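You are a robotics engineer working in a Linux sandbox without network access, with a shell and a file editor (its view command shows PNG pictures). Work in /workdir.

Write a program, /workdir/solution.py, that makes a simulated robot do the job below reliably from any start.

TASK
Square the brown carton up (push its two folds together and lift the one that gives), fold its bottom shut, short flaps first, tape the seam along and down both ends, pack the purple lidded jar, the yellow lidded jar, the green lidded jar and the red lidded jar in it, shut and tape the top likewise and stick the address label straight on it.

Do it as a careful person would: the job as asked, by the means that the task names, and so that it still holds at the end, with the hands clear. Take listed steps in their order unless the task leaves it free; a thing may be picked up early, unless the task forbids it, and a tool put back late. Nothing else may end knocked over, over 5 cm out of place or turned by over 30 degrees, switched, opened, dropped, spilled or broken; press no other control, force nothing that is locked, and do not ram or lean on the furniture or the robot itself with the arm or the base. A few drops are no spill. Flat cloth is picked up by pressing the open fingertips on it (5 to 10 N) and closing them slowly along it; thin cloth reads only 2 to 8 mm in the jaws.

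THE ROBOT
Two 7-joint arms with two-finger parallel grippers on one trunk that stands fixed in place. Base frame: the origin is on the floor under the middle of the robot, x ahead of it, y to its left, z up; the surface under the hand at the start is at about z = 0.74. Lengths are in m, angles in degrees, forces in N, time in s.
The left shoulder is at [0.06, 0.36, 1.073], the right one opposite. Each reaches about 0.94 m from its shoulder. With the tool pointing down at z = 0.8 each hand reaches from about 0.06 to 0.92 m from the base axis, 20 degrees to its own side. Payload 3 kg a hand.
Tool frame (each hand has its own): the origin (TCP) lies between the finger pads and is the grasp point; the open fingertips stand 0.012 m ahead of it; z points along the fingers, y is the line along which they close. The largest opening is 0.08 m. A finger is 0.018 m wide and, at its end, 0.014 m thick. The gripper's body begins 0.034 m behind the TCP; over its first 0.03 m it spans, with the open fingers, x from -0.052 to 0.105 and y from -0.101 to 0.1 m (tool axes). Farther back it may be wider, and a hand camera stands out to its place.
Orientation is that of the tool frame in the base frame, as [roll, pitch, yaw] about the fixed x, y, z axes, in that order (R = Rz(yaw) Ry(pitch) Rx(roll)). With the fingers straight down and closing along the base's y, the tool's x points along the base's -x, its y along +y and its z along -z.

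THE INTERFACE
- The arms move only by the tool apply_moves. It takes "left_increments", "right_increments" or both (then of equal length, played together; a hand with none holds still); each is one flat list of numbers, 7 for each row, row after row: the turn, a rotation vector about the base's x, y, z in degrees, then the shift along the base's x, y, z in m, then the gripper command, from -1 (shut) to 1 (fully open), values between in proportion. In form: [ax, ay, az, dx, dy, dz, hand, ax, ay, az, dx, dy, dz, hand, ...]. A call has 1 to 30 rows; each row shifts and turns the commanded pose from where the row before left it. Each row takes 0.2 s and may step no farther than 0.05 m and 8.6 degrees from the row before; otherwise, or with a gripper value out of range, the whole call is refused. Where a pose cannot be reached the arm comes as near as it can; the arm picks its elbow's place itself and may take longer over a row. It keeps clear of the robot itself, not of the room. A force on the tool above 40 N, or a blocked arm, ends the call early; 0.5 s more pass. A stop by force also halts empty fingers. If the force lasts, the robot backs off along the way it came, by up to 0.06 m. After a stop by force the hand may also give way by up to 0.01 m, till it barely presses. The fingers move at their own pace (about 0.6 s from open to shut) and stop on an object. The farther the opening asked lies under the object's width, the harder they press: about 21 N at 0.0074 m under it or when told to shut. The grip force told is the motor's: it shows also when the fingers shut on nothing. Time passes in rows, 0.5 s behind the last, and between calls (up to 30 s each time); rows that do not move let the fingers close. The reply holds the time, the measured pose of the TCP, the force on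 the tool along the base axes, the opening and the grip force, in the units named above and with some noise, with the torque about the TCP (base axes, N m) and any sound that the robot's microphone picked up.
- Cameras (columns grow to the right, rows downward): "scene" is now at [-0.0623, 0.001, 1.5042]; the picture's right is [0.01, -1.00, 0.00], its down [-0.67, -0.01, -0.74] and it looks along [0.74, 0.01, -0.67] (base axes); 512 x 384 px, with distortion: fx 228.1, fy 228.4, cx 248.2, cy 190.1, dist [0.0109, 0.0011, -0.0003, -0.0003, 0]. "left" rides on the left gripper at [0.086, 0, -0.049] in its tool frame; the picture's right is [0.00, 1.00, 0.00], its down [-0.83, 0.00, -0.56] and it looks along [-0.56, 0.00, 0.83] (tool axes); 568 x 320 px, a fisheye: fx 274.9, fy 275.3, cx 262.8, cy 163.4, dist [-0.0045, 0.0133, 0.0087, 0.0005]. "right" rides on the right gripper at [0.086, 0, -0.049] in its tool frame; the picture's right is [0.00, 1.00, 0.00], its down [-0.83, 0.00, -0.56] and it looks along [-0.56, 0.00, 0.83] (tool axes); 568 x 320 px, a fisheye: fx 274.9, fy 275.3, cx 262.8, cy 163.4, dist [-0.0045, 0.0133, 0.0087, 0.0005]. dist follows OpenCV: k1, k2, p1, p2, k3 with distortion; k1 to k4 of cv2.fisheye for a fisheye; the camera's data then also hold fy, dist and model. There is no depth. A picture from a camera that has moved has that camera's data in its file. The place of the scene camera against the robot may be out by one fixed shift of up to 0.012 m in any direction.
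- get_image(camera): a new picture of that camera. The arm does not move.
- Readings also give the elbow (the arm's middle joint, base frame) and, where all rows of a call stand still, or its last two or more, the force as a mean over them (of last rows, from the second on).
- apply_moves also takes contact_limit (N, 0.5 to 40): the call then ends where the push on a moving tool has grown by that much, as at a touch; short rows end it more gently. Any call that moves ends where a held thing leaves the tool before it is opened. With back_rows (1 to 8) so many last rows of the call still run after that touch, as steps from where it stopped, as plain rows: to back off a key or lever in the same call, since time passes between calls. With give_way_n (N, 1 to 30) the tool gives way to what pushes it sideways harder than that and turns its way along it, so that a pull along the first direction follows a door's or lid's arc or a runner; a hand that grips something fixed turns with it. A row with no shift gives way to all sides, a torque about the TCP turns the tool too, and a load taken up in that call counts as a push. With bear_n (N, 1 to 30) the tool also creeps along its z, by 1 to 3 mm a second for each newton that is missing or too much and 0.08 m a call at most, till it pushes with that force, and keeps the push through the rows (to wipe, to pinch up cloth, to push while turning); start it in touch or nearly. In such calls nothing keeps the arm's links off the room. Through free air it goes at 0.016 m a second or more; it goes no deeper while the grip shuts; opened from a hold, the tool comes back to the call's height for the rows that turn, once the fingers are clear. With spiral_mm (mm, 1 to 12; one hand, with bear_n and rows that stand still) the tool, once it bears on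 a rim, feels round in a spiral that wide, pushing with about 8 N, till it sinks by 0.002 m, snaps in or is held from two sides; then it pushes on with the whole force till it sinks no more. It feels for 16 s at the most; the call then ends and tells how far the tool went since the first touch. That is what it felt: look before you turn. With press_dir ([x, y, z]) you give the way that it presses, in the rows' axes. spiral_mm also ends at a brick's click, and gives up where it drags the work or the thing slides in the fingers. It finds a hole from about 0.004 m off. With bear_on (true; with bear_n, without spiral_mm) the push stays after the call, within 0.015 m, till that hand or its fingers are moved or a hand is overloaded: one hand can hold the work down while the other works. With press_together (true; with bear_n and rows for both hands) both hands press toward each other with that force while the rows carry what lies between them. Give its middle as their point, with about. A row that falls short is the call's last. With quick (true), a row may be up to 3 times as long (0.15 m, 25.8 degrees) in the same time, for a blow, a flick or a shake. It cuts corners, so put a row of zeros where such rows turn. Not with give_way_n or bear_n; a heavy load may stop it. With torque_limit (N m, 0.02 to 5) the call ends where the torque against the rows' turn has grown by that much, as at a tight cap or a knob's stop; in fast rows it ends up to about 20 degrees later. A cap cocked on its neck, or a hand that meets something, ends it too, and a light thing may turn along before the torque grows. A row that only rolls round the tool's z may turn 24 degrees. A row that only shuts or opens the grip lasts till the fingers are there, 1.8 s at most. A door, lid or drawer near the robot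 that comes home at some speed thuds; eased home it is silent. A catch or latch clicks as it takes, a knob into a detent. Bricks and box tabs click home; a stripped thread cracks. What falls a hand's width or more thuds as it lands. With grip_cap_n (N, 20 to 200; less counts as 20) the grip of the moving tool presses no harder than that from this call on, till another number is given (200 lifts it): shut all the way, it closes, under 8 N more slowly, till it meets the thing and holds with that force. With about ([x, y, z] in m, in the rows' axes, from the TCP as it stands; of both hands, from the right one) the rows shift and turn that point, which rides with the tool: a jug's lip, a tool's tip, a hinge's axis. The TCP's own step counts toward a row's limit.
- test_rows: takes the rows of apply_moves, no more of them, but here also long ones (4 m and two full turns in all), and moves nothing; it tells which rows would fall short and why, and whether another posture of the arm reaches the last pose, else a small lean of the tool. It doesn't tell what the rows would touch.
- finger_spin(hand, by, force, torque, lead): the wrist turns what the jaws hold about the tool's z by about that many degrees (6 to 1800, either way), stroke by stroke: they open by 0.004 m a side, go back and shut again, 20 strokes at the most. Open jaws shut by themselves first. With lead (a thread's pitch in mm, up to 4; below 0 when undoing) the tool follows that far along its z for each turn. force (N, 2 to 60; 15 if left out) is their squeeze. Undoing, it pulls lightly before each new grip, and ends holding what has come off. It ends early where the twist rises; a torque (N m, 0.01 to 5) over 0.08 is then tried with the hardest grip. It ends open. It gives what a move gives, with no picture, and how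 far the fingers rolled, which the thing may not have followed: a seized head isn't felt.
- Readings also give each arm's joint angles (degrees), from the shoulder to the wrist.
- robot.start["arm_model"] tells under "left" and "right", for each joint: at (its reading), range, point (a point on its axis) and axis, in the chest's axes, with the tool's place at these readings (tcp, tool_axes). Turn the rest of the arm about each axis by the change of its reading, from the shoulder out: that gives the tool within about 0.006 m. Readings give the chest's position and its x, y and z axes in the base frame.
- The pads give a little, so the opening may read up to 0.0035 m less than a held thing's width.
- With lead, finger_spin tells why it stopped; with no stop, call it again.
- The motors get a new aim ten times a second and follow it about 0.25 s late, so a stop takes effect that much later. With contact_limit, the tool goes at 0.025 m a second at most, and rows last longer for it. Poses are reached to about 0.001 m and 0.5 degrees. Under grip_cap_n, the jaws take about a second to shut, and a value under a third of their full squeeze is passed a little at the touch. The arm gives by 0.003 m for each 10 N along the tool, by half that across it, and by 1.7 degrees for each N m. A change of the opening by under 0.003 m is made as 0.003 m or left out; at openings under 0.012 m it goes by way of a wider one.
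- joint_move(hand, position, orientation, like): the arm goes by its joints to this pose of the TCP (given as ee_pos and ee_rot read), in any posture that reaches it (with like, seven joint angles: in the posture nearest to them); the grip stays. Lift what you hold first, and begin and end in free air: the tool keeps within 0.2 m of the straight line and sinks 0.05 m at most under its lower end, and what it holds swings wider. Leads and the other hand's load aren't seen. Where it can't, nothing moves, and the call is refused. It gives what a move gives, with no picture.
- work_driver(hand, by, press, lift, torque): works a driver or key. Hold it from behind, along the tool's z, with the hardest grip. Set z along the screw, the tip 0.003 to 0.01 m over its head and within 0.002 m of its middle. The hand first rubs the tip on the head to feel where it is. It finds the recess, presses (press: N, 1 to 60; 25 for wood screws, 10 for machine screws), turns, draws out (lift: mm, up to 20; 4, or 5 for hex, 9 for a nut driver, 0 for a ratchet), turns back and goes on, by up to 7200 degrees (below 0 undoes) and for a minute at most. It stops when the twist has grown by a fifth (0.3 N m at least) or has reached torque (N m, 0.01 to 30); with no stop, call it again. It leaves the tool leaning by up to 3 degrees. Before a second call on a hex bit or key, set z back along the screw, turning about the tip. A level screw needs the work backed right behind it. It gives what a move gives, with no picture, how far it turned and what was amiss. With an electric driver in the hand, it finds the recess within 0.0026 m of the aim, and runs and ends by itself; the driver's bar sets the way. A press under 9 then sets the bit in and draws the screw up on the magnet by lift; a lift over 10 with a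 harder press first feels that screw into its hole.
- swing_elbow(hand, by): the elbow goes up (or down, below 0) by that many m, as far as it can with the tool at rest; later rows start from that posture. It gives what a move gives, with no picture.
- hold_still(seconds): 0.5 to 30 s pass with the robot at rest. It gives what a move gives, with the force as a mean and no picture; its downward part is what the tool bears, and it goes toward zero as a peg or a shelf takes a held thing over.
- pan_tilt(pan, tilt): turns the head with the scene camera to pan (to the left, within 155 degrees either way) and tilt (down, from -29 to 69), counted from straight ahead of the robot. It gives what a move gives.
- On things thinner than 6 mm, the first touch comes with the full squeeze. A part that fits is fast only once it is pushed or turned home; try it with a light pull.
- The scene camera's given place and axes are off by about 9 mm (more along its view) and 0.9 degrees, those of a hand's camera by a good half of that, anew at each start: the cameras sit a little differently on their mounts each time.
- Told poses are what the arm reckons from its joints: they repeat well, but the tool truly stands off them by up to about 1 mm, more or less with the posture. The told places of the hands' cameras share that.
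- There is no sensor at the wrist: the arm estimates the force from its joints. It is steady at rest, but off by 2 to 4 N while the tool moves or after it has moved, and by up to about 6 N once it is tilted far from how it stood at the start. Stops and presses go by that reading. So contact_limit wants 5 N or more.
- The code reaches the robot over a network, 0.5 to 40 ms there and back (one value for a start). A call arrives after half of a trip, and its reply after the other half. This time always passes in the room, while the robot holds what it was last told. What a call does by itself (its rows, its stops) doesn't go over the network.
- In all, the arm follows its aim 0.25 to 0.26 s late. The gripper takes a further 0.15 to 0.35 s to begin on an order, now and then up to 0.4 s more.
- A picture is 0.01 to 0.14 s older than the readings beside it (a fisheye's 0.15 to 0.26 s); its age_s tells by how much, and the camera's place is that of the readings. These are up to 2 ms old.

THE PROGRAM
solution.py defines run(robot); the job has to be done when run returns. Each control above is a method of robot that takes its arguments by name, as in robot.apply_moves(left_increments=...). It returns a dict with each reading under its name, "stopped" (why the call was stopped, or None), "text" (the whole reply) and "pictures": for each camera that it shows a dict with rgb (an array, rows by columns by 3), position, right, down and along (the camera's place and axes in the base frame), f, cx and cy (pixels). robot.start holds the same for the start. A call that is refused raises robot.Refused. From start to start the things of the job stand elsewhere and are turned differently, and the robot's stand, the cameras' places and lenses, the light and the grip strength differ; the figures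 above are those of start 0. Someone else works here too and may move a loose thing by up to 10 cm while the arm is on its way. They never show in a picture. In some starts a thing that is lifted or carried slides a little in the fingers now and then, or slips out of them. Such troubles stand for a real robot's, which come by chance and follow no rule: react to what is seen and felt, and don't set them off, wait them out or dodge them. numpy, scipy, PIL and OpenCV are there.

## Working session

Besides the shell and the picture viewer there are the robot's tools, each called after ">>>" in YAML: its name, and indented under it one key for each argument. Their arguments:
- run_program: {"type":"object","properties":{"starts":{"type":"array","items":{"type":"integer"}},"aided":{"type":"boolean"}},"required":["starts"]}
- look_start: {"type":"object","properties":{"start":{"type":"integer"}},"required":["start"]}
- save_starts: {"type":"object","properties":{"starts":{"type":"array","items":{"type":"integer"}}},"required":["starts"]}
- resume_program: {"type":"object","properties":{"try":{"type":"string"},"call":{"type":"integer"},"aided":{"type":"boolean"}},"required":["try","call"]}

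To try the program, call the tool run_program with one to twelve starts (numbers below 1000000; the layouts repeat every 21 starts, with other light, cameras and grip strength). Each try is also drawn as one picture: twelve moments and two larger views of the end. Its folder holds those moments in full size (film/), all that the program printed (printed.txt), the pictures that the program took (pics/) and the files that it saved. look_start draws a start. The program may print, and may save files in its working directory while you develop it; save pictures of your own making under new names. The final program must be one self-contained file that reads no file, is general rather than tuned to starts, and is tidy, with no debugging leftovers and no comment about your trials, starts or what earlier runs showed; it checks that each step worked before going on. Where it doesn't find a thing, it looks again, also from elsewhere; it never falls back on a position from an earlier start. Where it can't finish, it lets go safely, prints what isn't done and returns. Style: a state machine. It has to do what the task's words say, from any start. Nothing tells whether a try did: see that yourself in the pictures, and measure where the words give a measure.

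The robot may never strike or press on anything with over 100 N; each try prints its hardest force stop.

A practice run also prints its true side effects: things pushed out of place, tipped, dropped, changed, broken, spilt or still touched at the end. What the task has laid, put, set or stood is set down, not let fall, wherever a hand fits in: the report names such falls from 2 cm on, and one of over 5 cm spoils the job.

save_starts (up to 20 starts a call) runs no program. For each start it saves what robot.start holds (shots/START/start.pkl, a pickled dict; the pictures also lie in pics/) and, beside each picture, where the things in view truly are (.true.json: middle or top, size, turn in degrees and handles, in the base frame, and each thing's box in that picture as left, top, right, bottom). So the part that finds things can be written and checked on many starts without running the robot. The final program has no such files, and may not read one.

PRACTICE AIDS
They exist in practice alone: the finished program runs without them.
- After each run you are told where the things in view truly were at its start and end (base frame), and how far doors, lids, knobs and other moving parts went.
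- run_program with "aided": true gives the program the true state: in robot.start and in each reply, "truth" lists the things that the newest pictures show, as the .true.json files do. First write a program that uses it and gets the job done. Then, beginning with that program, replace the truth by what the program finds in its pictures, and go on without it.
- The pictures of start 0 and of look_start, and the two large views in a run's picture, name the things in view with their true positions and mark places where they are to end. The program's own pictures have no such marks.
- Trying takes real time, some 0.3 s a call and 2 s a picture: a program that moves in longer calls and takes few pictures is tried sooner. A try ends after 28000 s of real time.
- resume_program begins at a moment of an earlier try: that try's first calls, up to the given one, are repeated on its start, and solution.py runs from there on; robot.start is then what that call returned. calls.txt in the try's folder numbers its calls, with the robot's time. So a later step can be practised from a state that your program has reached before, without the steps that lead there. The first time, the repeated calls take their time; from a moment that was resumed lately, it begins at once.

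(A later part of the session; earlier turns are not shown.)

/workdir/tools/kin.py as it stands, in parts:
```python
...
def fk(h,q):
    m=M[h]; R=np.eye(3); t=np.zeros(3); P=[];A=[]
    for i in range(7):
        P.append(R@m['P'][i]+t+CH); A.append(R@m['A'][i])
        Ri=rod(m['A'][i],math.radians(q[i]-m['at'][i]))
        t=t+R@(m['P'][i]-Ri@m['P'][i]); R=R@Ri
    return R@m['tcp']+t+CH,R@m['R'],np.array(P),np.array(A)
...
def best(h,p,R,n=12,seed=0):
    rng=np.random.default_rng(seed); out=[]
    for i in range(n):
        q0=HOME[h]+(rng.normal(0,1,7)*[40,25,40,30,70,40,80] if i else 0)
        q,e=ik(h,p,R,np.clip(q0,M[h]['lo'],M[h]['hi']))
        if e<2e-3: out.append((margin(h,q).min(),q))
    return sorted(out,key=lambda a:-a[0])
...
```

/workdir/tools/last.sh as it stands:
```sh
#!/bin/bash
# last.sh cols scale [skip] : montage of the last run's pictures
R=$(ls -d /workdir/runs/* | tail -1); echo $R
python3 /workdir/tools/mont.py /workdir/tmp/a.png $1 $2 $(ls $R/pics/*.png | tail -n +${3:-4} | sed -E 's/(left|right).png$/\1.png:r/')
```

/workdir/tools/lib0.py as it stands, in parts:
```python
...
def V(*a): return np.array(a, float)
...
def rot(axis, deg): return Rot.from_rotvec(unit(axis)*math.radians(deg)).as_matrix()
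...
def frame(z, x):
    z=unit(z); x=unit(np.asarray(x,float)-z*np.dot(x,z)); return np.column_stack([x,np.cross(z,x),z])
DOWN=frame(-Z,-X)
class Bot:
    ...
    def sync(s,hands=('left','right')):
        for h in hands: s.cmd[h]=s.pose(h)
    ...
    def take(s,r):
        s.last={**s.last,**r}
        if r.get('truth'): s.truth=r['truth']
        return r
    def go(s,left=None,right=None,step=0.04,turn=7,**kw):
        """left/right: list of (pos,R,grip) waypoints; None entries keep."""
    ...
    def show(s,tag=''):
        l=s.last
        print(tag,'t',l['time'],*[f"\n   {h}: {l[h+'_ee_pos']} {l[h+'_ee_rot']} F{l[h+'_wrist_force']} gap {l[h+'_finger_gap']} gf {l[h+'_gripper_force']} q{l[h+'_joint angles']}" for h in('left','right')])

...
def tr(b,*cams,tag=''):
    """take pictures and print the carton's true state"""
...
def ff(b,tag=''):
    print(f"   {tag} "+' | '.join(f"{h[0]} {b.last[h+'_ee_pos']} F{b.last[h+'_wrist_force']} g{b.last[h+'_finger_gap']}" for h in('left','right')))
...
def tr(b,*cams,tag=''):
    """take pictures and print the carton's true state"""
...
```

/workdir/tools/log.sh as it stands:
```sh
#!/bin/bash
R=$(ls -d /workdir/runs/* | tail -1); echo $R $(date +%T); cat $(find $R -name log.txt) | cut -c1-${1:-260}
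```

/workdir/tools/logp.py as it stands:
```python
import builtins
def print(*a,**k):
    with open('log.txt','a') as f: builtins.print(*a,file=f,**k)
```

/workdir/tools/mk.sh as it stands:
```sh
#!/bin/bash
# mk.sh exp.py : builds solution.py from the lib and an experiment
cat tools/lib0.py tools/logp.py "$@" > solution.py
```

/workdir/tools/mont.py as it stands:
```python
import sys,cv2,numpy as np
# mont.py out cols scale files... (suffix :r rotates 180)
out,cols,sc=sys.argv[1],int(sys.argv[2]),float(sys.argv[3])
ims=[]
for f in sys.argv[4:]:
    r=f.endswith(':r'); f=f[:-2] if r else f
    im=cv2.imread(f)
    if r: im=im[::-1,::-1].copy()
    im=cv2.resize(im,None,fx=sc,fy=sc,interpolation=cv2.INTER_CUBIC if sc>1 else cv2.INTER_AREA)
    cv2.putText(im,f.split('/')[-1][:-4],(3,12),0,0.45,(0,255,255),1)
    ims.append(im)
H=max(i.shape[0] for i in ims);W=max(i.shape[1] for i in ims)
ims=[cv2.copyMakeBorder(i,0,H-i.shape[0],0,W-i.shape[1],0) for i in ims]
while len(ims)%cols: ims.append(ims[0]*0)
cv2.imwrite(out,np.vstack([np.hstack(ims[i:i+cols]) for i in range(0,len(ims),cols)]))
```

View /workdir/tmp/a.png

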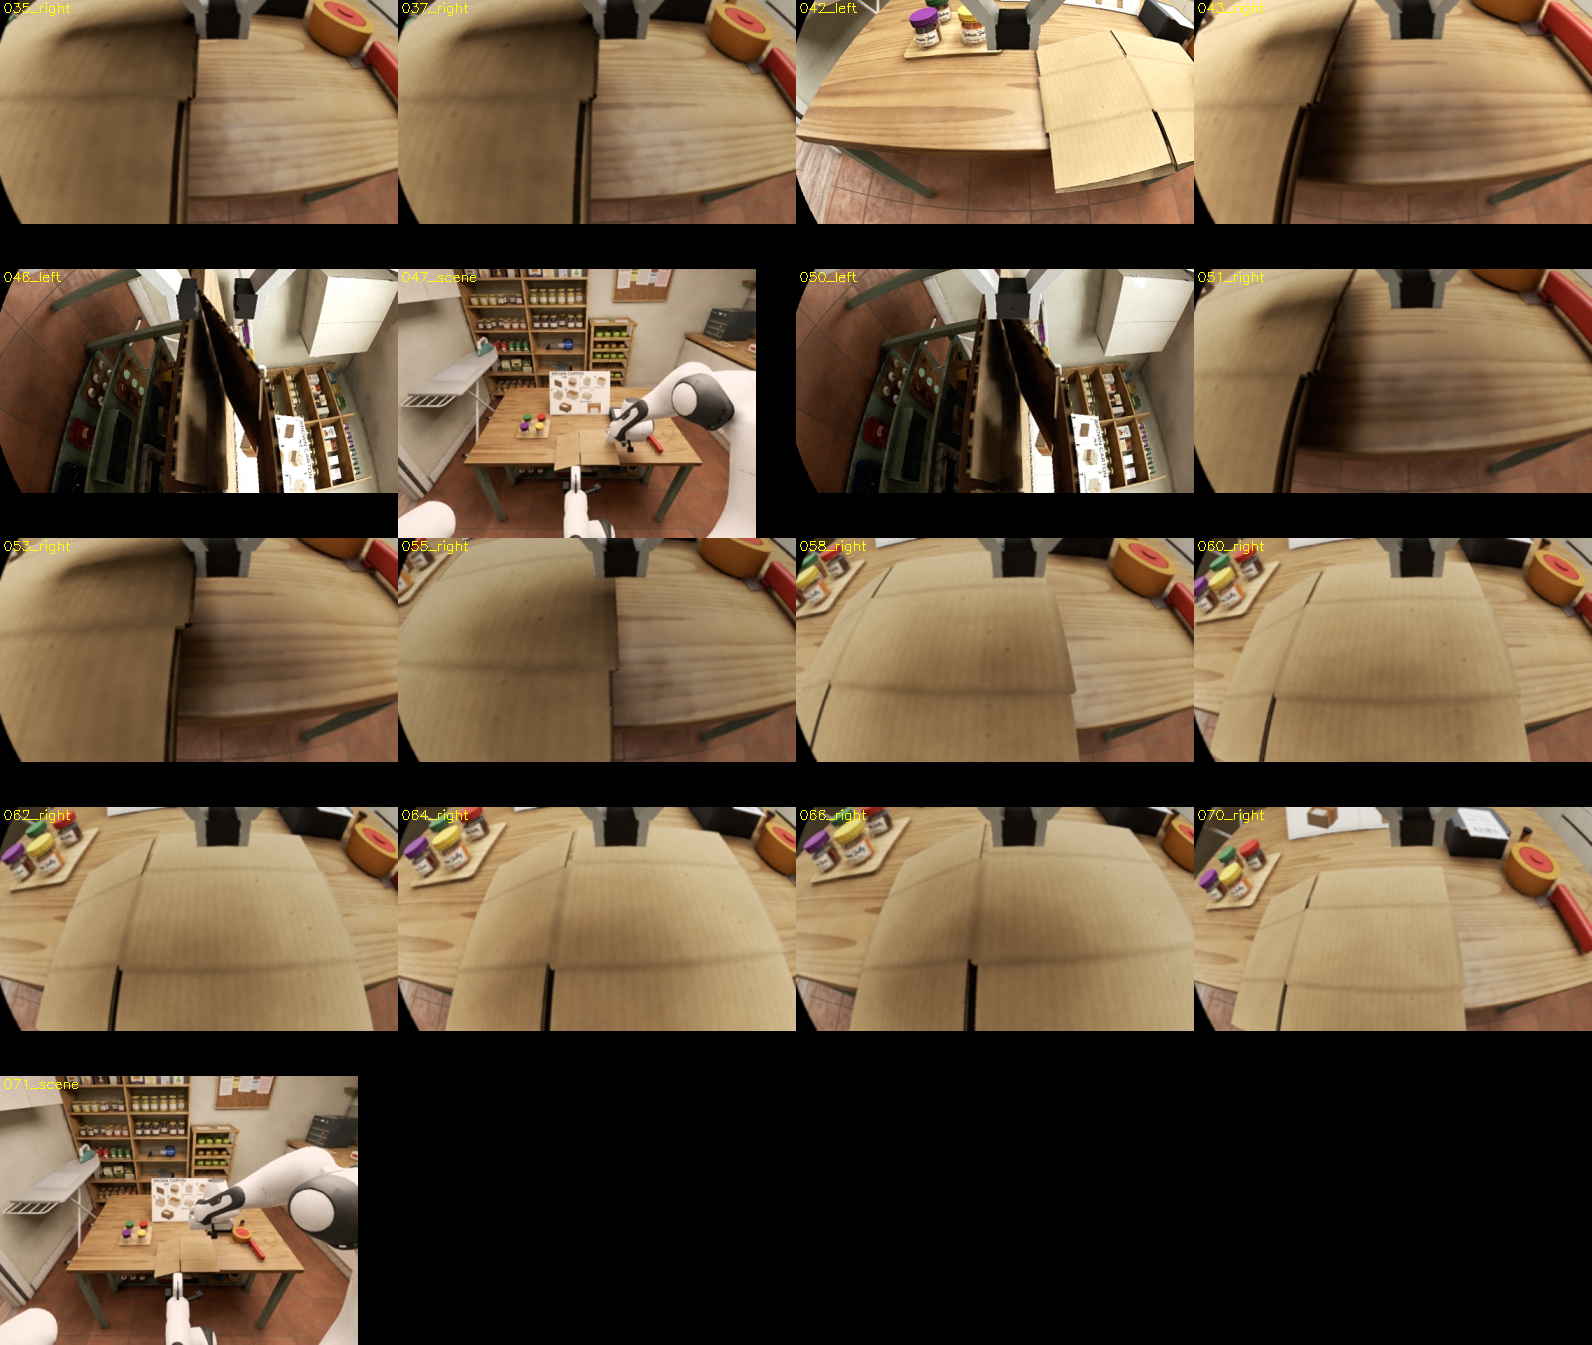

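```bash
cd /workdir && cat > tmp/k.py <<'EOF'
import sys; sys.path.insert(0,'tools')
from kin import *
np.set_printoptions(precision=2,suppress=True,linewidth=200)
for phi in (0,20):
  for cam in (-Y,Y):
    R=rot(Z,-phi)@frame(X,cam)
    print(phi,cam)
    seen=[]
    for m,q in best('left',V(0.51,-0.03,0.742),R,n=30):
        if any(np.abs(q-s).max()<25 for s in seen): continue
        seen.append(q); print('  ',round(m),q.round(),'elbow',fk('left',q)[2][3],'wrist',fk('left',q)[2][5])
EOF
python3 tmp/k.py; cat runs/013_start19/calls.txt | sed -n 36,50p | cut -c1-150
```

```text
0 [-0. -1. -0.]
   45 [  65.   54.   -7.  116. -118.   80.  -96.] elbow [0.2  0.09 1.19] wrist [ 0.3  -0.02  0.83]
   21 [-71. -78. 130. 114. -88.  41. -87.] elbow [0.01 0.04 1.09] wrist [ 0.3  -0.03  0.83]
   3 [-144.  -56. -161.  118. -135.   97. -106.] elbow [0.29 0.16 1.18] wrist [ 0.3  -0.01  0.83]
   0 [ -17.   99.   54.  121.  162.  112. -154.] elbow [0.37 0.38 0.98] wrist [0.3  0.05 0.78]
0 [0. 1. 0.]
   38 [  51.   54.    6.  117. -126.   88.   80.] elbow [0.24 0.12 1.19] wrist [ 0.3  -0.01  0.83]
   28 [  94.   64.  -35.  114. -102.   58.   91.] elbow [0.09 0.04 1.15] wrist [ 0.3  -0.03  0.83]
   20 [-70. -79. 129. 114. -88.  40.  93.] elbow [0.01 0.04 1.08] wrist [ 0.3  -0.03  0.83]
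   0 [-17.  99.  54. 121. 162. 112.  26.] elbow [0.37 0.38 0.98] wrist [0.3  0.05 0.78]
20 [-0. -1. -0.]
   34 [  91.   63.  -34.  121. -130.   66.  -72.] elbow [0.1  0.05 1.16] wrist [0.31 0.02 0.83]
   20 [ -70.  -79.  130.  119. -119.   48.  -61.] elbow [0.01 0.04 1.08] wrist [0.3  0.   0.82]
   9 [ -22.   89.   50.  126.  155.   90. -147.] elbow [0.38 0.42 1.03] wrist [0.34 0.11 0.79]
20 [0. 1. 0.]
   21 [  64.   52.  -11.  124. -143.   81.   94.] elbow [0.2 0.1 1.2] wrist [0.31 0.03 0.83]
   9 [-24.  90.  50. 125. 154.  90.  31.] elbow [0.37 0.43 1.02] wrist [0.34 0.11 0.79]
36 30.1 s apply_moves
37 30.1 s get_image
38 30.1 s get_image
39 37.4 s apply_moves
40 37.4 s get_image
41 37.4 s get_image
42 38.1 s apply_moves
43 39.6 s apply_moves
44 39.6 s get_image
45 39.7 s get_image
46 40.8 s apply_moves
47 40.8 s get_image
48 42.1 s apply_moves
49 42.1 s get_image
50 43.8 s apply_moves
```

```bash
cd /workdir && cat >> tools/lib0.py <<'EOF'
def jm(b,h,p,R,like=None):
    kw={'like':[float(a) for a in like]} if like is not None else {}
    r=b.take(b.r.joint_move(hand=h,position=[float(a) for a in p],orientation=[float(a) for a in Rot.from_matrix(R).as_euler('xyz',degrees=True)],**kw))
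    b.cmd[h]=(np.array(p,float),R)
    if r['stopped']: print('STOP jm',r['stopped']); b.sync([h])
def qq(b,h,tag=''): print('   ',tag,h[0],b.last[h+'_ee_pos'],b.last[h+'_ee_rot'],'q',[round(a) for a in b.last[h+'_joint angles']],'F',b.last[h+'_wrist_force'],'T',b.last[h+'_wrist_torque'],b.last[h+'_finger_gap'])
EOF
cat > exp/e8.py <<'EOF'
def run(robot):
    b=Bot(robot); b.grip={'left':-1,'right':-1}
    x,c=0.617,-0.001
    RP=frame(X,-Y); p=V(x-0.0505-0.07+0.015,c-0.03,0.742)
    b.go(left=(V(0.45,0.1,0.92),DOWN,-0.5))
    jm(b,'left',p+V(-0.06,0,0.03),RP,[65,54,-7,116,-118,80,-96]); qq(b,'left')
    b.go(left=(p-0.04*X,RP)); qq(b,'left'); tr(b,'left','scene')
    b.go(left=(p,RP),step=0.015); b.go(left=[(None,None,-1)]*3); b.show('pinch'); tr(b,'left','right')
    def rp2(th):
        a=math.radians(th); h=0.14*math.sin(a); z=h-0.02
        y=-0.14*math.cos(a) if th<90 else -z/math.tan(a)
        return V(x,c-0.095-0.014-0.003+y,0.742+max(0.0,z)+0.012),DOWN
    for th in (25,40,60,80,95,110,125):
        b.go(right=rp2(th),step=0.012); ff(b,th); tr(b,'right')
    b.go(right=[rp2(100),rp2(80)],step=0.015); b.go(right=(b.cmd['right'][0]+V(0,-0.03,0.06),)); tr(b,'right','scene'); b.show()
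EOF
tools/mk.sh exp/e8.py
```

```text
(no output)
```

>>> resume_program:
  try: "runs/013_start19"
  call: 38
  aided: true

```text
start 19: the program ran to its end; ended at 52 s after 27 calls; force stops 0; side effects: jam carton front bottom is still touched; picture: runs/014_start19/film.png
truly, at the start (base frame, m): brown carton middle [0.75, 0.02, 0.742], turned -90.0 degrees; purple lidded jar middle [0.762, 0.29, 0.782], turned -98.0 degrees; brown carton inside top [0.705, 0.02, 0.813], turned -90.0 degrees; yellow lidded jar middle [0.762, 0.2, 0.782], turned -80.0 degrees; green lidded jar middle [0.848, 0.29, 0.782], turned -85.0 degrees; red lidded jar middle [0.848, 0.2, 0.782], turned -102.0 degrees; address label middle [0.859, -0.31, 0.815], turned -90.0 degrees; brown carton back bottom flap middle [0.664, -0.12, 0.751], turned to 0.0 degrees (shut 90.0, open 0.0); brown carton back wall middle [0.75, -0.12, 0.751], turned to 178.0 degrees (shut 90.0, open 0.0); brown carton front bottom flap middle [0.664, 0.02, 0.742], turned to 0.0 degrees (shut 90.0, open 0.0); brown carton left bottom flap middle [0.668, 0.045, 0.748], turned to 0.0 degrees (shut 90.0, open 0.0); parcel board middle [0.805, 0.245, 0.745], turned -90.0 degrees
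truly, at the end (base frame, m): brown carton middle [0.617, 0.002, 0.742], turned -89.0 degrees; purple lidded jar middle [0.762, 0.29, 0.782], turned -98.0 degrees; brown carton inside top [0.572, 0.001, 0.814], turned -89.0 degrees; yellow lidded jar middle [0.762, 0.2, 0.782], turned -80.0 degrees; green lidded jar middle [0.848, 0.29, 0.782], turned -85.0 degrees; red lidded jar middle [0.848, 0.2, 0.782], turned -102.0 degrees; address label middle [0.859, -0.31, 0.815], turned -90.0 degrees; brown carton front bottom flap middle [0.53, 0.0, 0.742], turned to -0.0 degrees (shut 90.0, open 0.0); brown carton right bottom flap middle [0.537, -0.128, 0.806], turned to -0.0 degrees (shut 90.0, open 0.0); brown carton left bottom flap middle [0.533, 0.065, 0.807], turned to 0.0 degrees (shut 90.0, open 0.0); brown carton back wall middle [0.618, -0.06, 0.871], turned to 116.2 degrees (shut 90.0, open 0.0); brown carton right wall middle [0.62, -0.126, 0.806], turned to 63.8 degrees (shut 90.0, open 0.0); brown carton back bottom flap middle [0.532, -0.062, 0.871], turned to 0.0 degrees (shut 90.0, open 0.0); brown carton back top flap middle [0.705, -0.058, 0.871], turned to 0.0 degrees (shut 90.0, open 0.0); brown carton left wall middle [0.615, 0.067, 0.807], turned to 63.8 degrees (shut 90.0, open 0.0); brown carton right top flap middle [0.702, -0.124, 0.806], turned to -0.0 degrees (shut 90.0, open 0.0)
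truly, parts that move: brown carton back bottom flap turns from 90 (shut) to 0 (open) degrees: 0 at the start, 0 to 0 on the way, 0 at the end; brown carton back wall turns from 90 (shut) to 0 (open) degrees: 178 at the start, 55.8 to 178 on the way, 116.2 at the end; brown carton front bottom flap turns from 90 (shut) to 0 (open) degrees: 0 at the start, 0 to 0.1 on the way, -0 at the end; brown carton left bottom flap turns from 90 (shut) to 0 (open) degrees: 0 at the start, 0 to 0 on the way, 0 at the end; brown carton left wall turns from 90 (shut) to 0 (open) degrees: 2 at the start, 2 to 93.5 on the way, 63.8 at the end; brown carton front top flap turns from 90 (shut) to 0 (open) degrees: 0 at the start, 0 to 0.1 on the way, 0.1 at the end; brown carton back top flap turns from 90 (shut) to 0 (open) degrees: 0 at the start, 0 to 0 on the way, 0 at the end; brown carton left top flap turns from 90 (shut) to 0 (open) degrees: 0 at the start, 0 to 0 on the way, 0 at the end
```

```bash
cd /workdir && tools/log.sh 300; tools/last.sh 4 0.7 1
```

```text
/workdir/runs/014_start19 21:13:46
     l [0.4521, -0.0313, 0.7715] [-89.8, -0.1, -89.9] q [69, 47, -5, 124, -113, 84, -96] F [0.3, 1.2, 0.1] T [-0.35, 0.19, -0.34] 0.0199
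     l [0.472, -0.0319, 0.7418] [-89.8, -0.3, -89.9] q [68, 53, -6, 119, -115, 83, -95] F [-0.1, 1.9, 0.5] T [-0.46, 0.34, -0.59] 0.0199
[] t=36.5 c=[0.617, -0.001, 0.742] yaw=-90.0 tilt=0 in=[0.573, -0.001, 0.813] kbf=0 ktf=0 kw=159 fbf=0 lbf=0 lw=21 rbf=0 rtf=0 rw=21
pinch t 39.9 
   left: [0.5107, -0.0305, 0.7421] [-90.0, 0.0, -89.9] F[-0.3, 1.5, 0.1] gap 0.0034 gf 30.5 q[65.5, 54.3, -7.8, 115.9, -118.0, 79.6, -95.9] 
   right: [0.6178, -0.2693, 0.8008] [179.9, 0.1, 179.9] F[-0.6, -0.2, -0.4] gap 0.0 gf 23.3 q[5.4, 29.1, 3.6, 123.3, -3.7, 27.6, 11.9]
[] t=39.9 c=[0.617, -0.001, 0.742] yaw=-90.0 tilt=0 in=[0.573, -0.001, 0.814] kbf=0 ktf=0 kw=160 fbf=0 lbf=0 lw=20 rbf=0 rtf=0 rw=20
   25 l [0.5106, -0.03, 0.7417] F[-1.2, 3.0, 0.3] g0.0034 | r [0.6168, -0.2404, 0.7933] F[-0.6, -3.2, -0.2] g0.0
[] t=41.1 c=[0.617, 0.0, 0.742] yaw=-90.0 tilt=0 in=[0.572, 0.0, 0.814] kbf=0 ktf=0 kw=160 fbf=0 lbf=0 lw=20 rbf=0 rtf=0 rw=20
   40 l [0.5105, -0.029, 0.7419] F[-1.1, 5.7, 0.2] g0.0034 | r [0.6176, -0.2224, 0.8255] F[1.6, -5.8, 1.1] g0.0
[] t=42.4 c=[0.617, 0.002, 0.742] yaw=-90.0 tilt=0 in=[0.572, 0.001, 0.814] kbf=0 ktf=0 kw=145 fbf=0 lbf=0 lw=35 rbf=0 rtf=0 rw=35
   60 l [0.5105, -0.0293, 0.7419] F[0.5, 3.8, -0.4] g0.0034 | r [0.6176, -0.1852, 0.858] F[1.1, -1.7, -0.1] g0.0
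[] t=43.9 c=[0.616, 0.003, 0.742] yaw=-89.0 tilt=0 in=[0.571, 0.002, 0.814] kbf=0 ktf=0 kw=124 fbf=0 lbf=0 lw=56 rbf=0 rtf=0 rw=56
   80 l [0.5109, -0.0299, 0.7421] F[-0.1, 4.6, -0.3] g0.0034 | r [0.6174, -0.1385, 0.8737] F[-1.8, -2.4, 1.3] g0.0
[] t=45.5 c=[0.616, 0.003, 0.742] yaw=-88.0 tilt=0 in=[0.572, 0.002, 0.814] kbf=0 ktf=0 kw=102 fbf=0 lbf=0 lw=78 rbf=0 rtf=0 rw=78
   95 l [0.5111, -0.0303, 0.7421] F[0.8, 4.1, 0.2] g0.0034 | r [0.6165, -0.1022, 0.8767] F[-1.7, -1.1, 4.1] g0.0
[] t=46.6 c=[0.617, 0.003, 0.742] yaw=-88.0 tilt=0 in=[0.572, 0.001, 0.813] kbf=0 ktf=0 kw=86 fbf=0 lbf=0 lw=94 rbf=0 rtf=0 rw=94
   110 l [0.5111, -0.0308, 0.7419] F[0.8, 3.4, 0.3] g0.0034 | r [0.6166, -0.073, 0.8665] F[-1.4, -1.0, 0.7] g0.0
[] t=47.8 c=[0.617, 0.002, 0.742] yaw=-88.0 tilt=0 in=[0.572, 0.001, 0.814] kbf=0 ktf=0 kw=72 fbf=0 ftf=0 lbf=0 rbf=0 rtf=0 rw=108
   125 l [0.5111, -0.0309, 0.7419] F[0.7, 2.3, 0.3] g0.0034 | r [0.6167, -0.0466, 0.8492] F[-1.7, -1.2, 1.2] g0.0
[] t=48.9 c=[0.617, 0.002, 0.742] yaw=-88.0 tilt=0 in=[0.572, 0.001, 0.814] kbf=0 ktf=0 kw=56 fbf=0 ftf=0 lbf=0 rbf=0 rtf=0 rw=124
[] t=52.0 c=[0.617, 0.002, 0.742] yaw=-89.0 tilt=0 in=[0.572, 0.001, 0.814] kbf=0 ktf=0 kw=116 fbf=0 lbf=0 lw=64 rbf=0 rtf=0 rw=64
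 t 52.0 
   left: [0.5111, -0.0309, 0.7418] [-90.0, 0.0, -89.9] F[1.0, 1.7, 0.5] gap 0.0034 gf 30.1 q[65.5, 54.3, -7.8, 115.8, -117.9, 79.7, -95.9] 
   right: [0.6161, -0.1675, 0.9331] [179.9, 0.1, 179.9] F[-0.2, 0.9, -0.8] gap 0.0 gf 23.3 q[13.3, 16.7, 6.0, 118.2, -2.3, 45.0, 20.7]
/workdir/runs/014_start19
```

View /workdir/tmp/a.png

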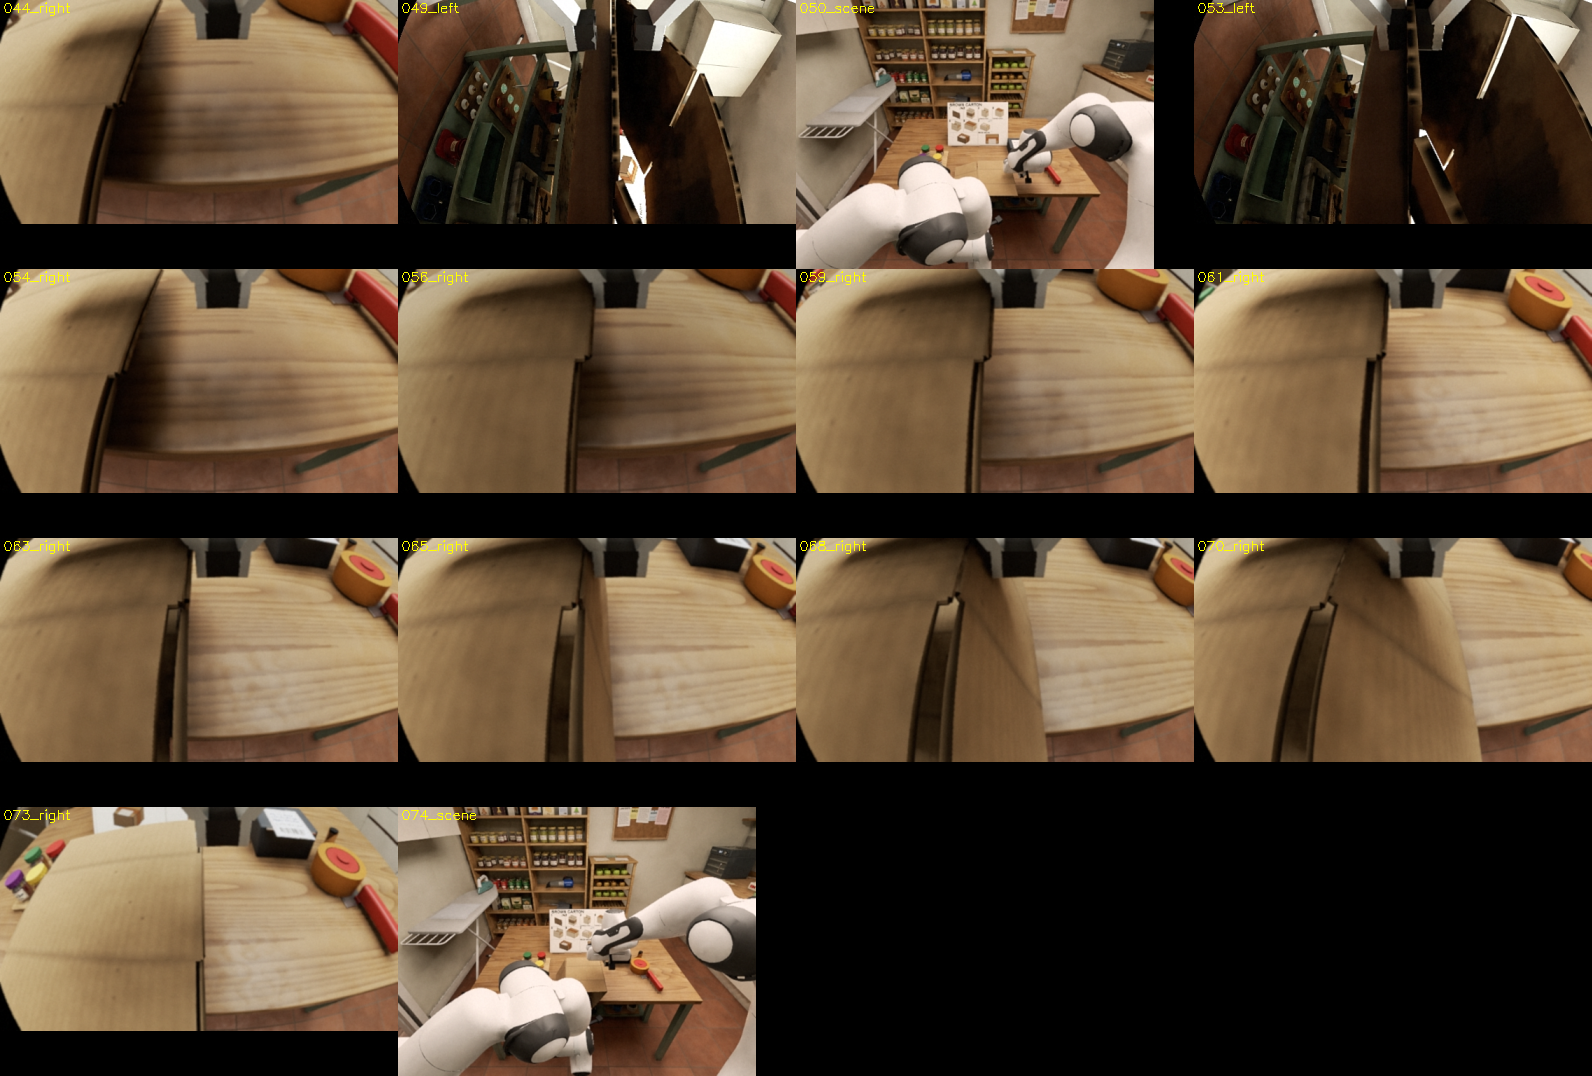

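```bash
cd /workdir && tail -4 runs/014_start19/calls.txt; cat > exp/e9.py <<'EOF'
def run(robot):
    b=Bot(robot); b.grip={'left':-1,'right':-1}
    x,c=0.617,0.002
    # carry it to the right first
    b.go(right=(V(x,-0.30,0.93),DOWN))
    b.go(left=(b.cmd['left'][0]+V(0,-0.07,0),),step=0.02); c-=0.07
    def rp2(th):
        a=math.radians(th); h=0.14*math.sin(a); z=h-0.02
        if th<90: return V(x,c-0.112-0.14*math.cos(a),0.754+max(0.0,z)),DOWN
        return V(x,c-0.112-0.11*math.cos(a),0.754+0.11*math.sin(a)+0.003*(th-90)/60),DOWN
    def rel(): 
        b.go(right=[rp2(t) for t in (120,100,80,60)],step=0.02); b.go(right=(b.cmd['right'][0]+V(0,-0.01,0.0),)); tr(b,'right',tag='rest')
    b.go(right=rp2(55)); 
    b.go(right=[rp2(t) for t in (70,85,100,112,125)],step=0.02); tr(b,'right',tag='125'); b.take(robot.hold_still(seconds=10)); ff(b); rel()
    b.take(robot.hold_still(seconds=20)); tr(b,'right',tag='rest20')
    for top in (140,152,160):
        b.go(right=[rp2(t) for t in (70,85,100,112,125,(125+top)/2,top)],step=0.02); ff(b); tr(b,'right',tag=top); rel()
    b.take(robot.hold_still(seconds=20)); tr(b,'right','scene',tag='rest20')
EOF
tools/mk.sh exp/e9.py
```

```text
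62 51.0 s apply_moves
63 52.0 s apply_moves
64 52.0 s get_image
65 52.0 s get_image
```

>>> resume_program:
  try: "runs/014_start19"
  call: 65
  aided: true

```text
start 19: the program ran to its end; ended at 133 s after 29 calls; force stops 2, the hardest at 62 N; side effects: jam carton front bottom is still touched; picture: runs/015_start19/film.png
truly, at the start (base frame, m): brown carton middle [0.75, 0.02, 0.742], turned -90.0 degrees; purple lidded jar middle [0.762, 0.29, 0.782], turned -98.0 degrees; brown carton inside top [0.705, 0.02, 0.813], turned -90.0 degrees; yellow lidded jar middle [0.762, 0.2, 0.782], turned -80.0 degrees; green lidded jar middle [0.848, 0.29, 0.782], turned -85.0 degrees; red lidded jar middle [0.848, 0.2, 0.782], turned -102.0 degrees; address label middle [0.859, -0.31, 0.815], turned -90.0 degrees; brown carton back bottom flap middle [0.664, -0.12, 0.751], turned to 0.0 degrees (shut 90.0, open 0.0); brown carton back wall middle [0.75, -0.12, 0.751], turned to 178.0 degrees (shut 90.0, open 0.0); brown carton front bottom flap middle [0.664, 0.02, 0.742], turned to 0.0 degrees (shut 90.0, open 0.0); brown carton left bottom flap middle [0.668, 0.045, 0.748], turned to 0.0 degrees (shut 90.0, open 0.0); parcel board middle [0.805, 0.245, 0.745], turned -90.0 degrees
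truly, at the end (base frame, m): brown carton middle [0.623, -0.052, 0.742], turned -85.0 degrees; purple lidded jar middle [0.762, 0.29, 0.782], turned -98.0 degrees; brown carton inside top [0.578, -0.056, 0.814], turned -85.0 degrees; yellow lidded jar middle [0.762, 0.2, 0.782], turned -80.0 degrees; green lidded jar middle [0.848, 0.29, 0.782], turned -85.0 degrees; red lidded jar middle [0.848, 0.2, 0.782], turned -102.0 degrees; address label middle [0.859, -0.31, 0.815], turned -90.0 degrees; brown carton front bottom flap middle [0.537, -0.06, 0.742], turned to -0.0 degrees (shut 90.0, open 0.0); brown carton right bottom flap middle [0.55, -0.158, 0.813], turned to -0.0 degrees (shut 90.0, open 0.0); brown carton right wall middle [0.632, -0.15, 0.814], turned to 88.7 degrees (shut 90.0, open 0.0); brown carton left bottom flap middle [0.532, 0.035, 0.814], turned to 0.0 degrees (shut 90.0, open 0.0); brown carton back bottom flap middle [0.537, -0.063, 0.885], turned to 0.0 degrees (shut 90.0, open 0.0); brown carton right top flap middle [0.714, -0.142, 0.813], turned to -0.0 degrees (shut 90.0, open 0.0); brown carton left wall middle [0.614, 0.043, 0.814], turned to 88.7 degrees (shut 90.0, open 0.0); brown carton back wall middle [0.623, -0.055, 0.885], turned to 91.3 degrees (shut 90.0, open 0.0); brown carton back top flap middle [0.709, -0.047, 0.885], turned to 0.0 degrees (shut 90.0, open 0.0)
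truly, parts that move: brown carton back bottom flap turns from 90 (shut) to 0 (open) degrees: 0 at the start, 0 to 0 on the way, 0 at the end; brown carton back wall turns from 90 (shut) to 0 (open) degrees: 178 at the start, 45 to 178 on the way, 91.3 at the end; brown carton front bottom flap turns from 90 (shut) to 0 (open) degrees: 0 at the start, -0.1 to 0.1 on the way, -0 at the end; brown carton left bottom flap turns from 90 (shut) to 0 (open) degrees: 0 at the start, 0 to 0 on the way, 0 at the end; brown carton right wall turns from 90 (shut) to 0 (open) degrees: 20.7 at the start, 20.2 to 135 on the way, 88.7 at the end; brown carton right top flap turns from 90 (shut) to 0 (open) degrees: 0 at the start, 0 to 0 on the way, -0 at the end; brown carton right bottom flap turns from 90 (shut) to 0 (open) degrees: -0 at the start, -0 to -0 on the way, -0 at the end; brown carton back top flap turns from 90 (shut) to 0 (open) degrees: 0 at the start, 0 to 0 on the way, 0 at the end
```

```bash
cd /workdir && tools/log.sh 300; tools/last.sh 4 0.7 1
```

```text
/workdir/runs/015_start19 21:17:24
[125] t=58.5 c=[0.617, -0.068, 0.742] yaw=-88.0 tilt=0 in=[0.572, -0.069, 0.814] kbf=0 ktf=0 kw=55 fbf=0 ftf=0 lbf=0 rbf=0 rtf=0 rw=125
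    l [0.5111, -0.1008, 0.7422] F[1.8, 3.4, -1.5] g0.0034 | r [0.6179, -0.1164, 0.8458] F[-1.5, -1.3, -1.3] g0.0
[rest] t=72.1 c=[0.617, -0.068, 0.742] yaw=-89.0 tilt=0 in=[0.572, -0.069, 0.814] kbf=0 ktf=0 kw=101 fbf=0 lbf=0 lw=79 rbf=0 rtf=0 rw=79
[rest20] t=92.6 c=[0.617, -0.068, 0.742] yaw=-89.0 tilt=0 in=[0.572, -0.069, 0.814] kbf=0 ktf=0 kw=101 fbf=0 lbf=0 lw=79 rbf=0 rtf=0 rw=79
    l [0.5134, -0.0981, 0.7418] F[2.9, 6.9, -1.0] g0.0034 | r [0.6187, -0.0973, 0.8328] F[-6.0, -8.4, 12.0] g0.0
[140] t=95.5 c=[0.618, -0.064, 0.742] yaw=-88.0 tilt=0 in=[0.574, -0.066, 0.813] kbf=0 ktf=0 kw=45 fbf=0 ftf=0 lw=135 rbf=0 rtf=0 rw=135
[rest] t=98.8 c=[0.617, -0.068, 0.742] yaw=-88.0 tilt=0 in=[0.572, -0.069, 0.814] kbf=0 ktf=0 kw=96 fbf=0 lbf=0 lw=84 rbf=0 rtf=0 rw=84
STOP stopped in row 14 (right hand): the force on the tool passed its limit at 55 N (the readings are from after the stop); the commanded pose is now the measured one
    l [0.5168, -0.0935, 0.7418] F[2.1, 5.9, -0.6] g0.0034 | r [0.6227, -0.0908, 0.8331] F[-1.7, -1.7, 5.6] g0.0
[152] t=102.3 c=[0.621, -0.055, 0.742] yaw=-86.0 tilt=0 in=[0.576, -0.059, 0.813] kbf=0 ktf=0 kw=45 fbf=0 ftf=0 lbf=0 rbf=0 rtf=0 rw=135
[rest] t=105.5 c=[0.62, -0.058, 0.742] yaw=-86.0 tilt=0 in=[0.576, -0.061, 0.814] kbf=0 ktf=0 kw=94 fbf=0 lbf=0 lw=86 rbf=0 rtf=0 rw=86
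STOP stopped in row 14 (right hand): the force on the tool passed its limit at 62 N (the readings are from after the stop); the commanded pose is now the measured one
    l [0.5207, -0.0903, 0.7418] F[3.3, 6.4, 0.9] g0.0034 | r [0.62, -0.0905, 0.8277] F[-3.7, -3.2, 7.4] g0.0
[160] t=108.9 c=[0.624, -0.049, 0.742] yaw=-84.0 tilt=0 in=[0.579, -0.054, 0.814] kbf=0 ktf=0 kw=45 fbf=0 ftf=0 lbf=0 rbf=0 rtf=0 rw=135
[rest] t=112.3 c=[0.623, -0.052, 0.742] yaw=-85.0 tilt=0 in=[0.578, -0.056, 0.814] kbf=0 ktf=0 kw=91 fbf=0 lbf=0 lw=89 rbf=0 rtf=0 rw=89
[rest20] t=132.9 c=[0.623, -0.052, 0.742] yaw=-85.0 tilt=0 in=[0.578, -0.056, 0.814] kbf=0 ktf=0 kw=91 fbf=0 lbf=0 lw=89 rbf=0 rtf=0 rw=89
/workdir/runs/015_start19
```

```bash
cd /workdir
cat > exp/e10.py <<'EOF'
def run(robot):
    b=Bot(robot); b.grip={'left':-1,'right':-1}
    x,c=0.617,0.002
    def rp2(th):
        a=math.radians(th); h=0.14*math.sin(a); z=h-0.02
        if th<90: return V(x,c-0.112-0.14*math.cos(a),0.754+max(0.0,z)),DOWN
        return V(x,c-0.112-0.11*math.cos(a),0.754+0.11*math.sin(a)+0.003*(th-90)/60),DOWN
    b.go(right=[(V(x,-0.2,0.93),DOWN),rp2(55)]); 
    b.go(right=[rp2(t) for t in (70,85,100,112,125,132)],step=0.02); tr(b,'right',tag='125'); b.take(robot.hold_still(seconds=12)); ff(b)
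    b.go(right=[rp2(t) for t in (120,100,80,70)]+[(V(0.6,-0.3,1.0),DOWN)],step=0.03); tr(b,'right',tag='rest')
    p0,R0=b.cmd['left']
    for al in (0,15,30,45,60,75,90):
        a=math.radians(al)
        b.go(left=(p0+V(0.06*math.sin(a),0,0.04+0.226*math.sin(a)),rot(Y,al)@R0)); qq(b,'left',al)
        if al in (0,45,90): tr(b,'scene','right')
    d=40; u=rot(Z,-d)@X; v=np.cross(Z,u); C=V(0.665,-0.03,0)
    R=rot(Z,-90-d)@rot(Y,90)@R0
    for k in (0.33,0.66,1):
        b.go(left=(b.cmd['left'][0]*(1-k)+k*(C+0.072*v+0.032*(R[:,0])+V(0,0,1.0)),rot(Z,(-90-d)*k)@rot(Y,90)@R0)); qq(b,'left',k)
    tr(b,'scene','right')
    for z in (0.98,0.975,0.97,0.965):
        b.go(left=(V(*b.cmd['left'][0][:2],z),),step=0.005); qq(b,'left',z); tr(b,'right')
    b.go(left=[(None,None,-0.3)]*3); b.go(left=(b.cmd['left'][0]+0.08*Z,)); tr(b,'left','right','scene')
EOF
tools/mk.sh exp/e10.py
```

```text
(no output)
```

>>> resume_program:
  try: "runs/014_start19"
  call: 65
  aided: true

```text
start 19: the program ran to its end; ended at 90 s after 37 calls; force stops 0; side effects: none; picture: runs/016_start19/film.png
truly, at the start (base frame, m): brown carton middle [0.75, 0.02, 0.742], turned -90.0 degrees; purple lidded jar middle [0.762, 0.29, 0.782], turned -98.0 degrees; brown carton inside top [0.705, 0.02, 0.813], turned -90.0 degrees; yellow lidded jar middle [0.762, 0.2, 0.782], turned -80.0 degrees; green lidded jar middle [0.848, 0.29, 0.782], turned -85.0 degrees; red lidded jar middle [0.848, 0.2, 0.782], turned -102.0 degrees; address label middle [0.859, -0.31, 0.815], turned -90.0 degrees; brown carton back bottom flap middle [0.664, -0.12, 0.751], turned to 0.0 degrees (shut 90.0, open 0.0); brown carton back wall middle [0.75, -0.12, 0.751], turned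 to 178.0 degrees (shut 90.0, open 0.0); brown carton front bottom flap middle [0.664, 0.02, 0.742], turned to 0.0 degrees (shut 90.0, open 0.0); brown carton left bottom flap middle [0.668, 0.045, 0.748], turned to 0.0 degrees (shut 90.0, open 0.0); parcel board middle [0.805, 0.245, 0.745], turned -90.0 degrees
truly, at the end (base frame, m): brown carton middle [0.591, 0.01, 0.861], turned -103.0 degrees; purple lidded jar middle [0.762, 0.29, 0.782], turned -98.0 degrees; brown carton inside top [0.661, -0.007, 0.906], turned -103.0 degrees; yellow lidded jar middle [0.762, 0.2, 0.782], turned -80.0 degrees; green lidded jar middle [0.848, 0.29, 0.782], turned -85.0 degrees; red lidded jar middle [0.848, 0.2, 0.782], turned -102.0 degrees; address label middle [0.859, -0.31, 0.815], turned -90.0 degrees; brown carton front bottom flap middle [0.591, 0.01, 0.948], turned to 0.2 degrees (shut 90.0, open 0.0); brown carton right bottom flap middle [0.636, -0.109, 0.944], turned to 0.0 degrees (shut 90.0, open 0.0); brown carton left bottom flap middle [0.681, 0.079, 0.944], turned to 0.0 degrees (shut 90.0, open 0.0); brown carton back bottom flap middle [0.726, -0.039, 0.948], turned to 0.0 degrees (shut 90.0, open 0.0); brown carton right wall middle [0.636, -0.109, 0.861], turned to 82.9 degrees (shut 90.0, open 0.0); brown carton left wall middle [0.681, 0.079, 0.861], turned to 82.9 degrees (shut 90.0, open 0.0); brown carton back wall middle [0.726, -0.039, 0.861], turned to 97.1 degrees (shut 90.0, open 0.0); brown carton front top flap middle [0.591, 0.01, 0.775], turned to -0.0 degrees (shut 90.0, open 0.0); brown carton right top flap middle [0.636, -0.109, 0.779], turned to -0.0 degrees (shut 90.0, open 0.0)
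truly, parts that move: brown carton back bottom flap turns from 90 (shut) to 0 (open) degrees: 0 at the start, 0 to 0 on the way, 0 at the end; brown carton back wall turns from 90 (shut) to 0 (open) degrees: 178 at the start, 47.9 to 178 on the way, 97.1 at the end; brown carton front bottom flap turns from 90 (shut) to 0 (open) degrees: 0 at the start, -3.2 to 0.3 on the way, 0.2 at the end; brown carton left bottom flap turns from 90 (shut) to 0 (open) degrees: 0 at the start, 0 to 0 on the way, 0 at the end; brown carton right bottom flap turns from 90 (shut) to 0 (open) degrees: -0 at the start, -0 to -0 on the way, 0 at the end; brown carton right wall turns from 90 (shut) to 0 (open) degrees: 63.8 at the start, 63.3 to 132.1 on the way, 82.9 at the end; brown carton back top flap turns from 90 (shut) to 0 (open) degrees: 0 at the start, 0 to 0 on the way, 0 at the end; brown carton left wall turns from 90 (shut) to 0 (open) degrees: 63.8 at the start, 63.3 to 132.1 on the way, 82.9 at the end
```

```bash
cd /workdir && tools/log.sh 300; tools/last.sh 4 0.7 3
```

```text
/workdir/runs/016_start19 21:19:17
[125] t=56.0 c=[0.617, 0.002, 0.742] yaw=-88.0 tilt=0 in=[0.572, 0.001, 0.814] kbf=0 ktf=0 kw=48 fbf=0 ftf=0 lbf=0 lw=132 rbf=0 rtf=0 rw=132
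    l [0.5114, -0.0306, 0.7419] F[0.1, 3.0, 1.0] g0.0034 | r [0.617, -0.0362, 0.838] F[-1.1, -1.1, -0.7] g0.0
[rest] t=71.7 c=[0.617, 0.002, 0.742] yaw=-89.0 tilt=0 in=[0.572, 0.001, 0.814] kbf=0 kw=92 fbf=0 lbf=0 ltf=0 lw=88 rbf=0 rtf=0 rw=88
    0 l [0.511, -0.0301, 0.7821] [-90.2, -0.1, -89.9] q [66, 48, -9, 120, -118, 78, -98] F [-0.6, 1.8, -0.8] T [-0.55, 0.41, -0.5] 0.0034
[] t=72.4 c=[0.617, 0.002, 0.78] yaw=-89.0 tilt=2 in=[0.575, 0.002, 0.853] kbf=0 ktf=0 kw=92 fbf=-2 lbf=0 ltf=0 lw=88 rbf=0 rtf=0 rw=88
    15 l [0.526, -0.0313, 0.8405] [-105.4, -0.2, -90.0] q [60, 32, -9, 125, -119, 58, -108] F [-1.7, 0.8, -1.8] T [-0.45, 0.17, -0.39] 0.0034
    30 l [0.5409, -0.0313, 0.8953] [-120.1, 0.0, -90.2] q [54, 23, -10, 124, -110, 38, -126] F [1.2, 0.1, -2.9] T [-0.44, 0.26, -0.24] 0.0034
    45 l [0.5529, -0.0312, 0.942] [-135.1, 0.0, -90.1] q [48, 17, -9, 122, -82, 25, -157] F [0.1, 1.7, -2.9] T [-0.39, 0.06, -0.22] 0.0034
[] t=75.9 c=[0.625, 0.002, 0.864] yaw=-89.0 tilt=49 in=[0.649, 0.001, 0.945] kbf=0 ktf=0 kw=94 fbf=-3 ftf=0 lbf=0 ltf=0 lw=86 rbf=0 rtf=0 rw=86
    60 l [0.5633, -0.0309, 0.9775] [-149.8, -0.1, -90.0] q [39, 14, 0, 121, -43, 27, -195] F [0.4, 1.0, -1.4] T [-0.11, 0.2, -0.07] 0.0034
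    75 l [0.5693, -0.0307, 1.0007] [-164.9, 0.1, -89.9] q [-3, 21, 46, 112, -35, 47, -208] F [0.1, 1.7, -1.3] T [-0.37, 0.23, -0.13] 0.0034
    90 l [0.5713, -0.031, 1.0082] [-180.0, -0.1, -90.1] q [-17, 40, 68, 99, -40, 69, -209] F [0.3, 0.4, -1.1] T [-0.09, 0.19, 0.2] 0.0034
[] t=79.8 c=[0.568, 0.002, 0.902] yaw=-90.0 tilt=94 in=None kbf=0 kw=95 fbf=-3 ftf=0 lbf=0 ltf=0 lw=85 rbf=0 rtf=0 rw=85
off left 0.0319 ['left hand out of reach, approached as far as the arm can: row 3 (row 3: joint 7 at its end (1 is at the shoulder); short by 0.005 m and 5.0 degrees)']
    0.33 l [0.5828, -0.0231, 1.007] [179.9, 0.0, -103.4] q [-20, 88, 106, 94, -86, 105, -209] F [0.1, 0.2, -2.1] T [0.19, 0.12, 0.05] 0.0034
off left 0.0825 ['left hand out of reach, approached as far as the arm can: row 1 (row 1: joint 7 at its end (1 is at the shoulder); short by 0.007 m and 7.0 degrees)']
    0.66 l [0.5828, -0.0232, 1.0072] [179.9, -0.1, -103.4] q [-20, 88, 106, 94, -86, 105, -209] F [0.3, 0.3, -2.1] T [0.18, 0.13, 0.05] 0.0034
off left 0.125 ['left hand out of reach, approached as far as the arm can: row 1 (row 1: joint 7 at its end (1 is at the shoulder); short by 0.007 m and 7.0 degrees)']
    1 l [0.5828, -0.0233, 1.0071] [179.9, -0.1, -103.4] q [-20, 88, 106, 94, -86, 105, -209] F [0.3, 0.3, -2.2] T [0.19, 0.14, 0.05] 0.0034
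[] t=82.7 c=[0.587, 0.009, 0.9] yaw=-103.0 tilt=93 in=None kbf=0 kw=97 fbf=-3 ftf=0 lbf=0 ltf=0 lw=83 rbf=0 rtf=0 rw=83
    0.98 l [0.5834, -0.0228, 0.9802] [-180.0, 0.0, -103.4] q [-22, 85, 100, 96, -84, 100, -209] F [0.4, -0.3, -0.4] T [0.04, 0.29, 0.04] 0.0034
[] t=84.4 c=[0.587, 0.009, 0.873] yaw=-103.0 tilt=93 in=None kbf=0 kw=97 fbf=-3 ftf=0 lbf=0 ltf=0 lw=83 rbf=0 rtf=0 rw=83
    0.975 l [0.5831, -0.0231, 0.9753] [-180.0, -0.1, -103.4] q [-22, 86, 100, 96, -84, 99, -209] F [0.7, 1.2, 0.1] T [-0.2, 0.14, 0.02] 0.0034
[] t=85.1 c=[0.589, 0.009, 0.868] yaw=-103.0 tilt=92 in=None kbf=0 kw=97 fbf=-1 ftf=0 lbf=0 ltf=0 lw=83 rbf=0 rtf=0 rw=83
    0.97 l [0.5829, -0.023, 0.9711] [-180.0, -0.1, -103.4] q [-23, 84, 99, 97, -83, 98, -209] F [0.8, 0.8, 1.8] T [-0.14, 0.22, 0.01] 0.0034
[] t=85.9 c=[0.59, 0.008, 0.864] yaw=-103.0 tilt=90 in=None kbf=0 kw=97 fbf=0 ftf=0 lbf=0 ltf=0 lw=83 rbf=0 rtf=0 rw=83
    0.965 l [0.5832, -0.0226, 0.9709] [-179.9, -0.2, -103.4] q [-23, 84, 98, 97, -83, 98, -209] F [1.1, 3.0, 10.6] T [-0.16, 0.28, -0.01] 0.0034
[] t=86.6 c=[0.591, 0.008, 0.864] yaw=-103.0 tilt=90 in=None kbf=0 kw=97 fbf=0 ftf=0 lbf=0 ltf=0 lw=83 rbf=0 rtf=0 rw=83
off left 0.0106 ['left hand out of reach, approached as far as the arm can: row 2 (row 2: joint 7 at its end (1 is at the shoulder); short by 0.011 m and 0.0 degrees)']
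[] t=89.5 c=[0.591, 0.01, 0.861] yaw=-103.0 tilt=90 in=[0.661, -0.007, 0.906] kbf=0 kw=97 fbf=0 ftf=0 lbf=0 lw=83 rbf=0 rtf=0 rw=83
/workdir/runs/016_start19
```

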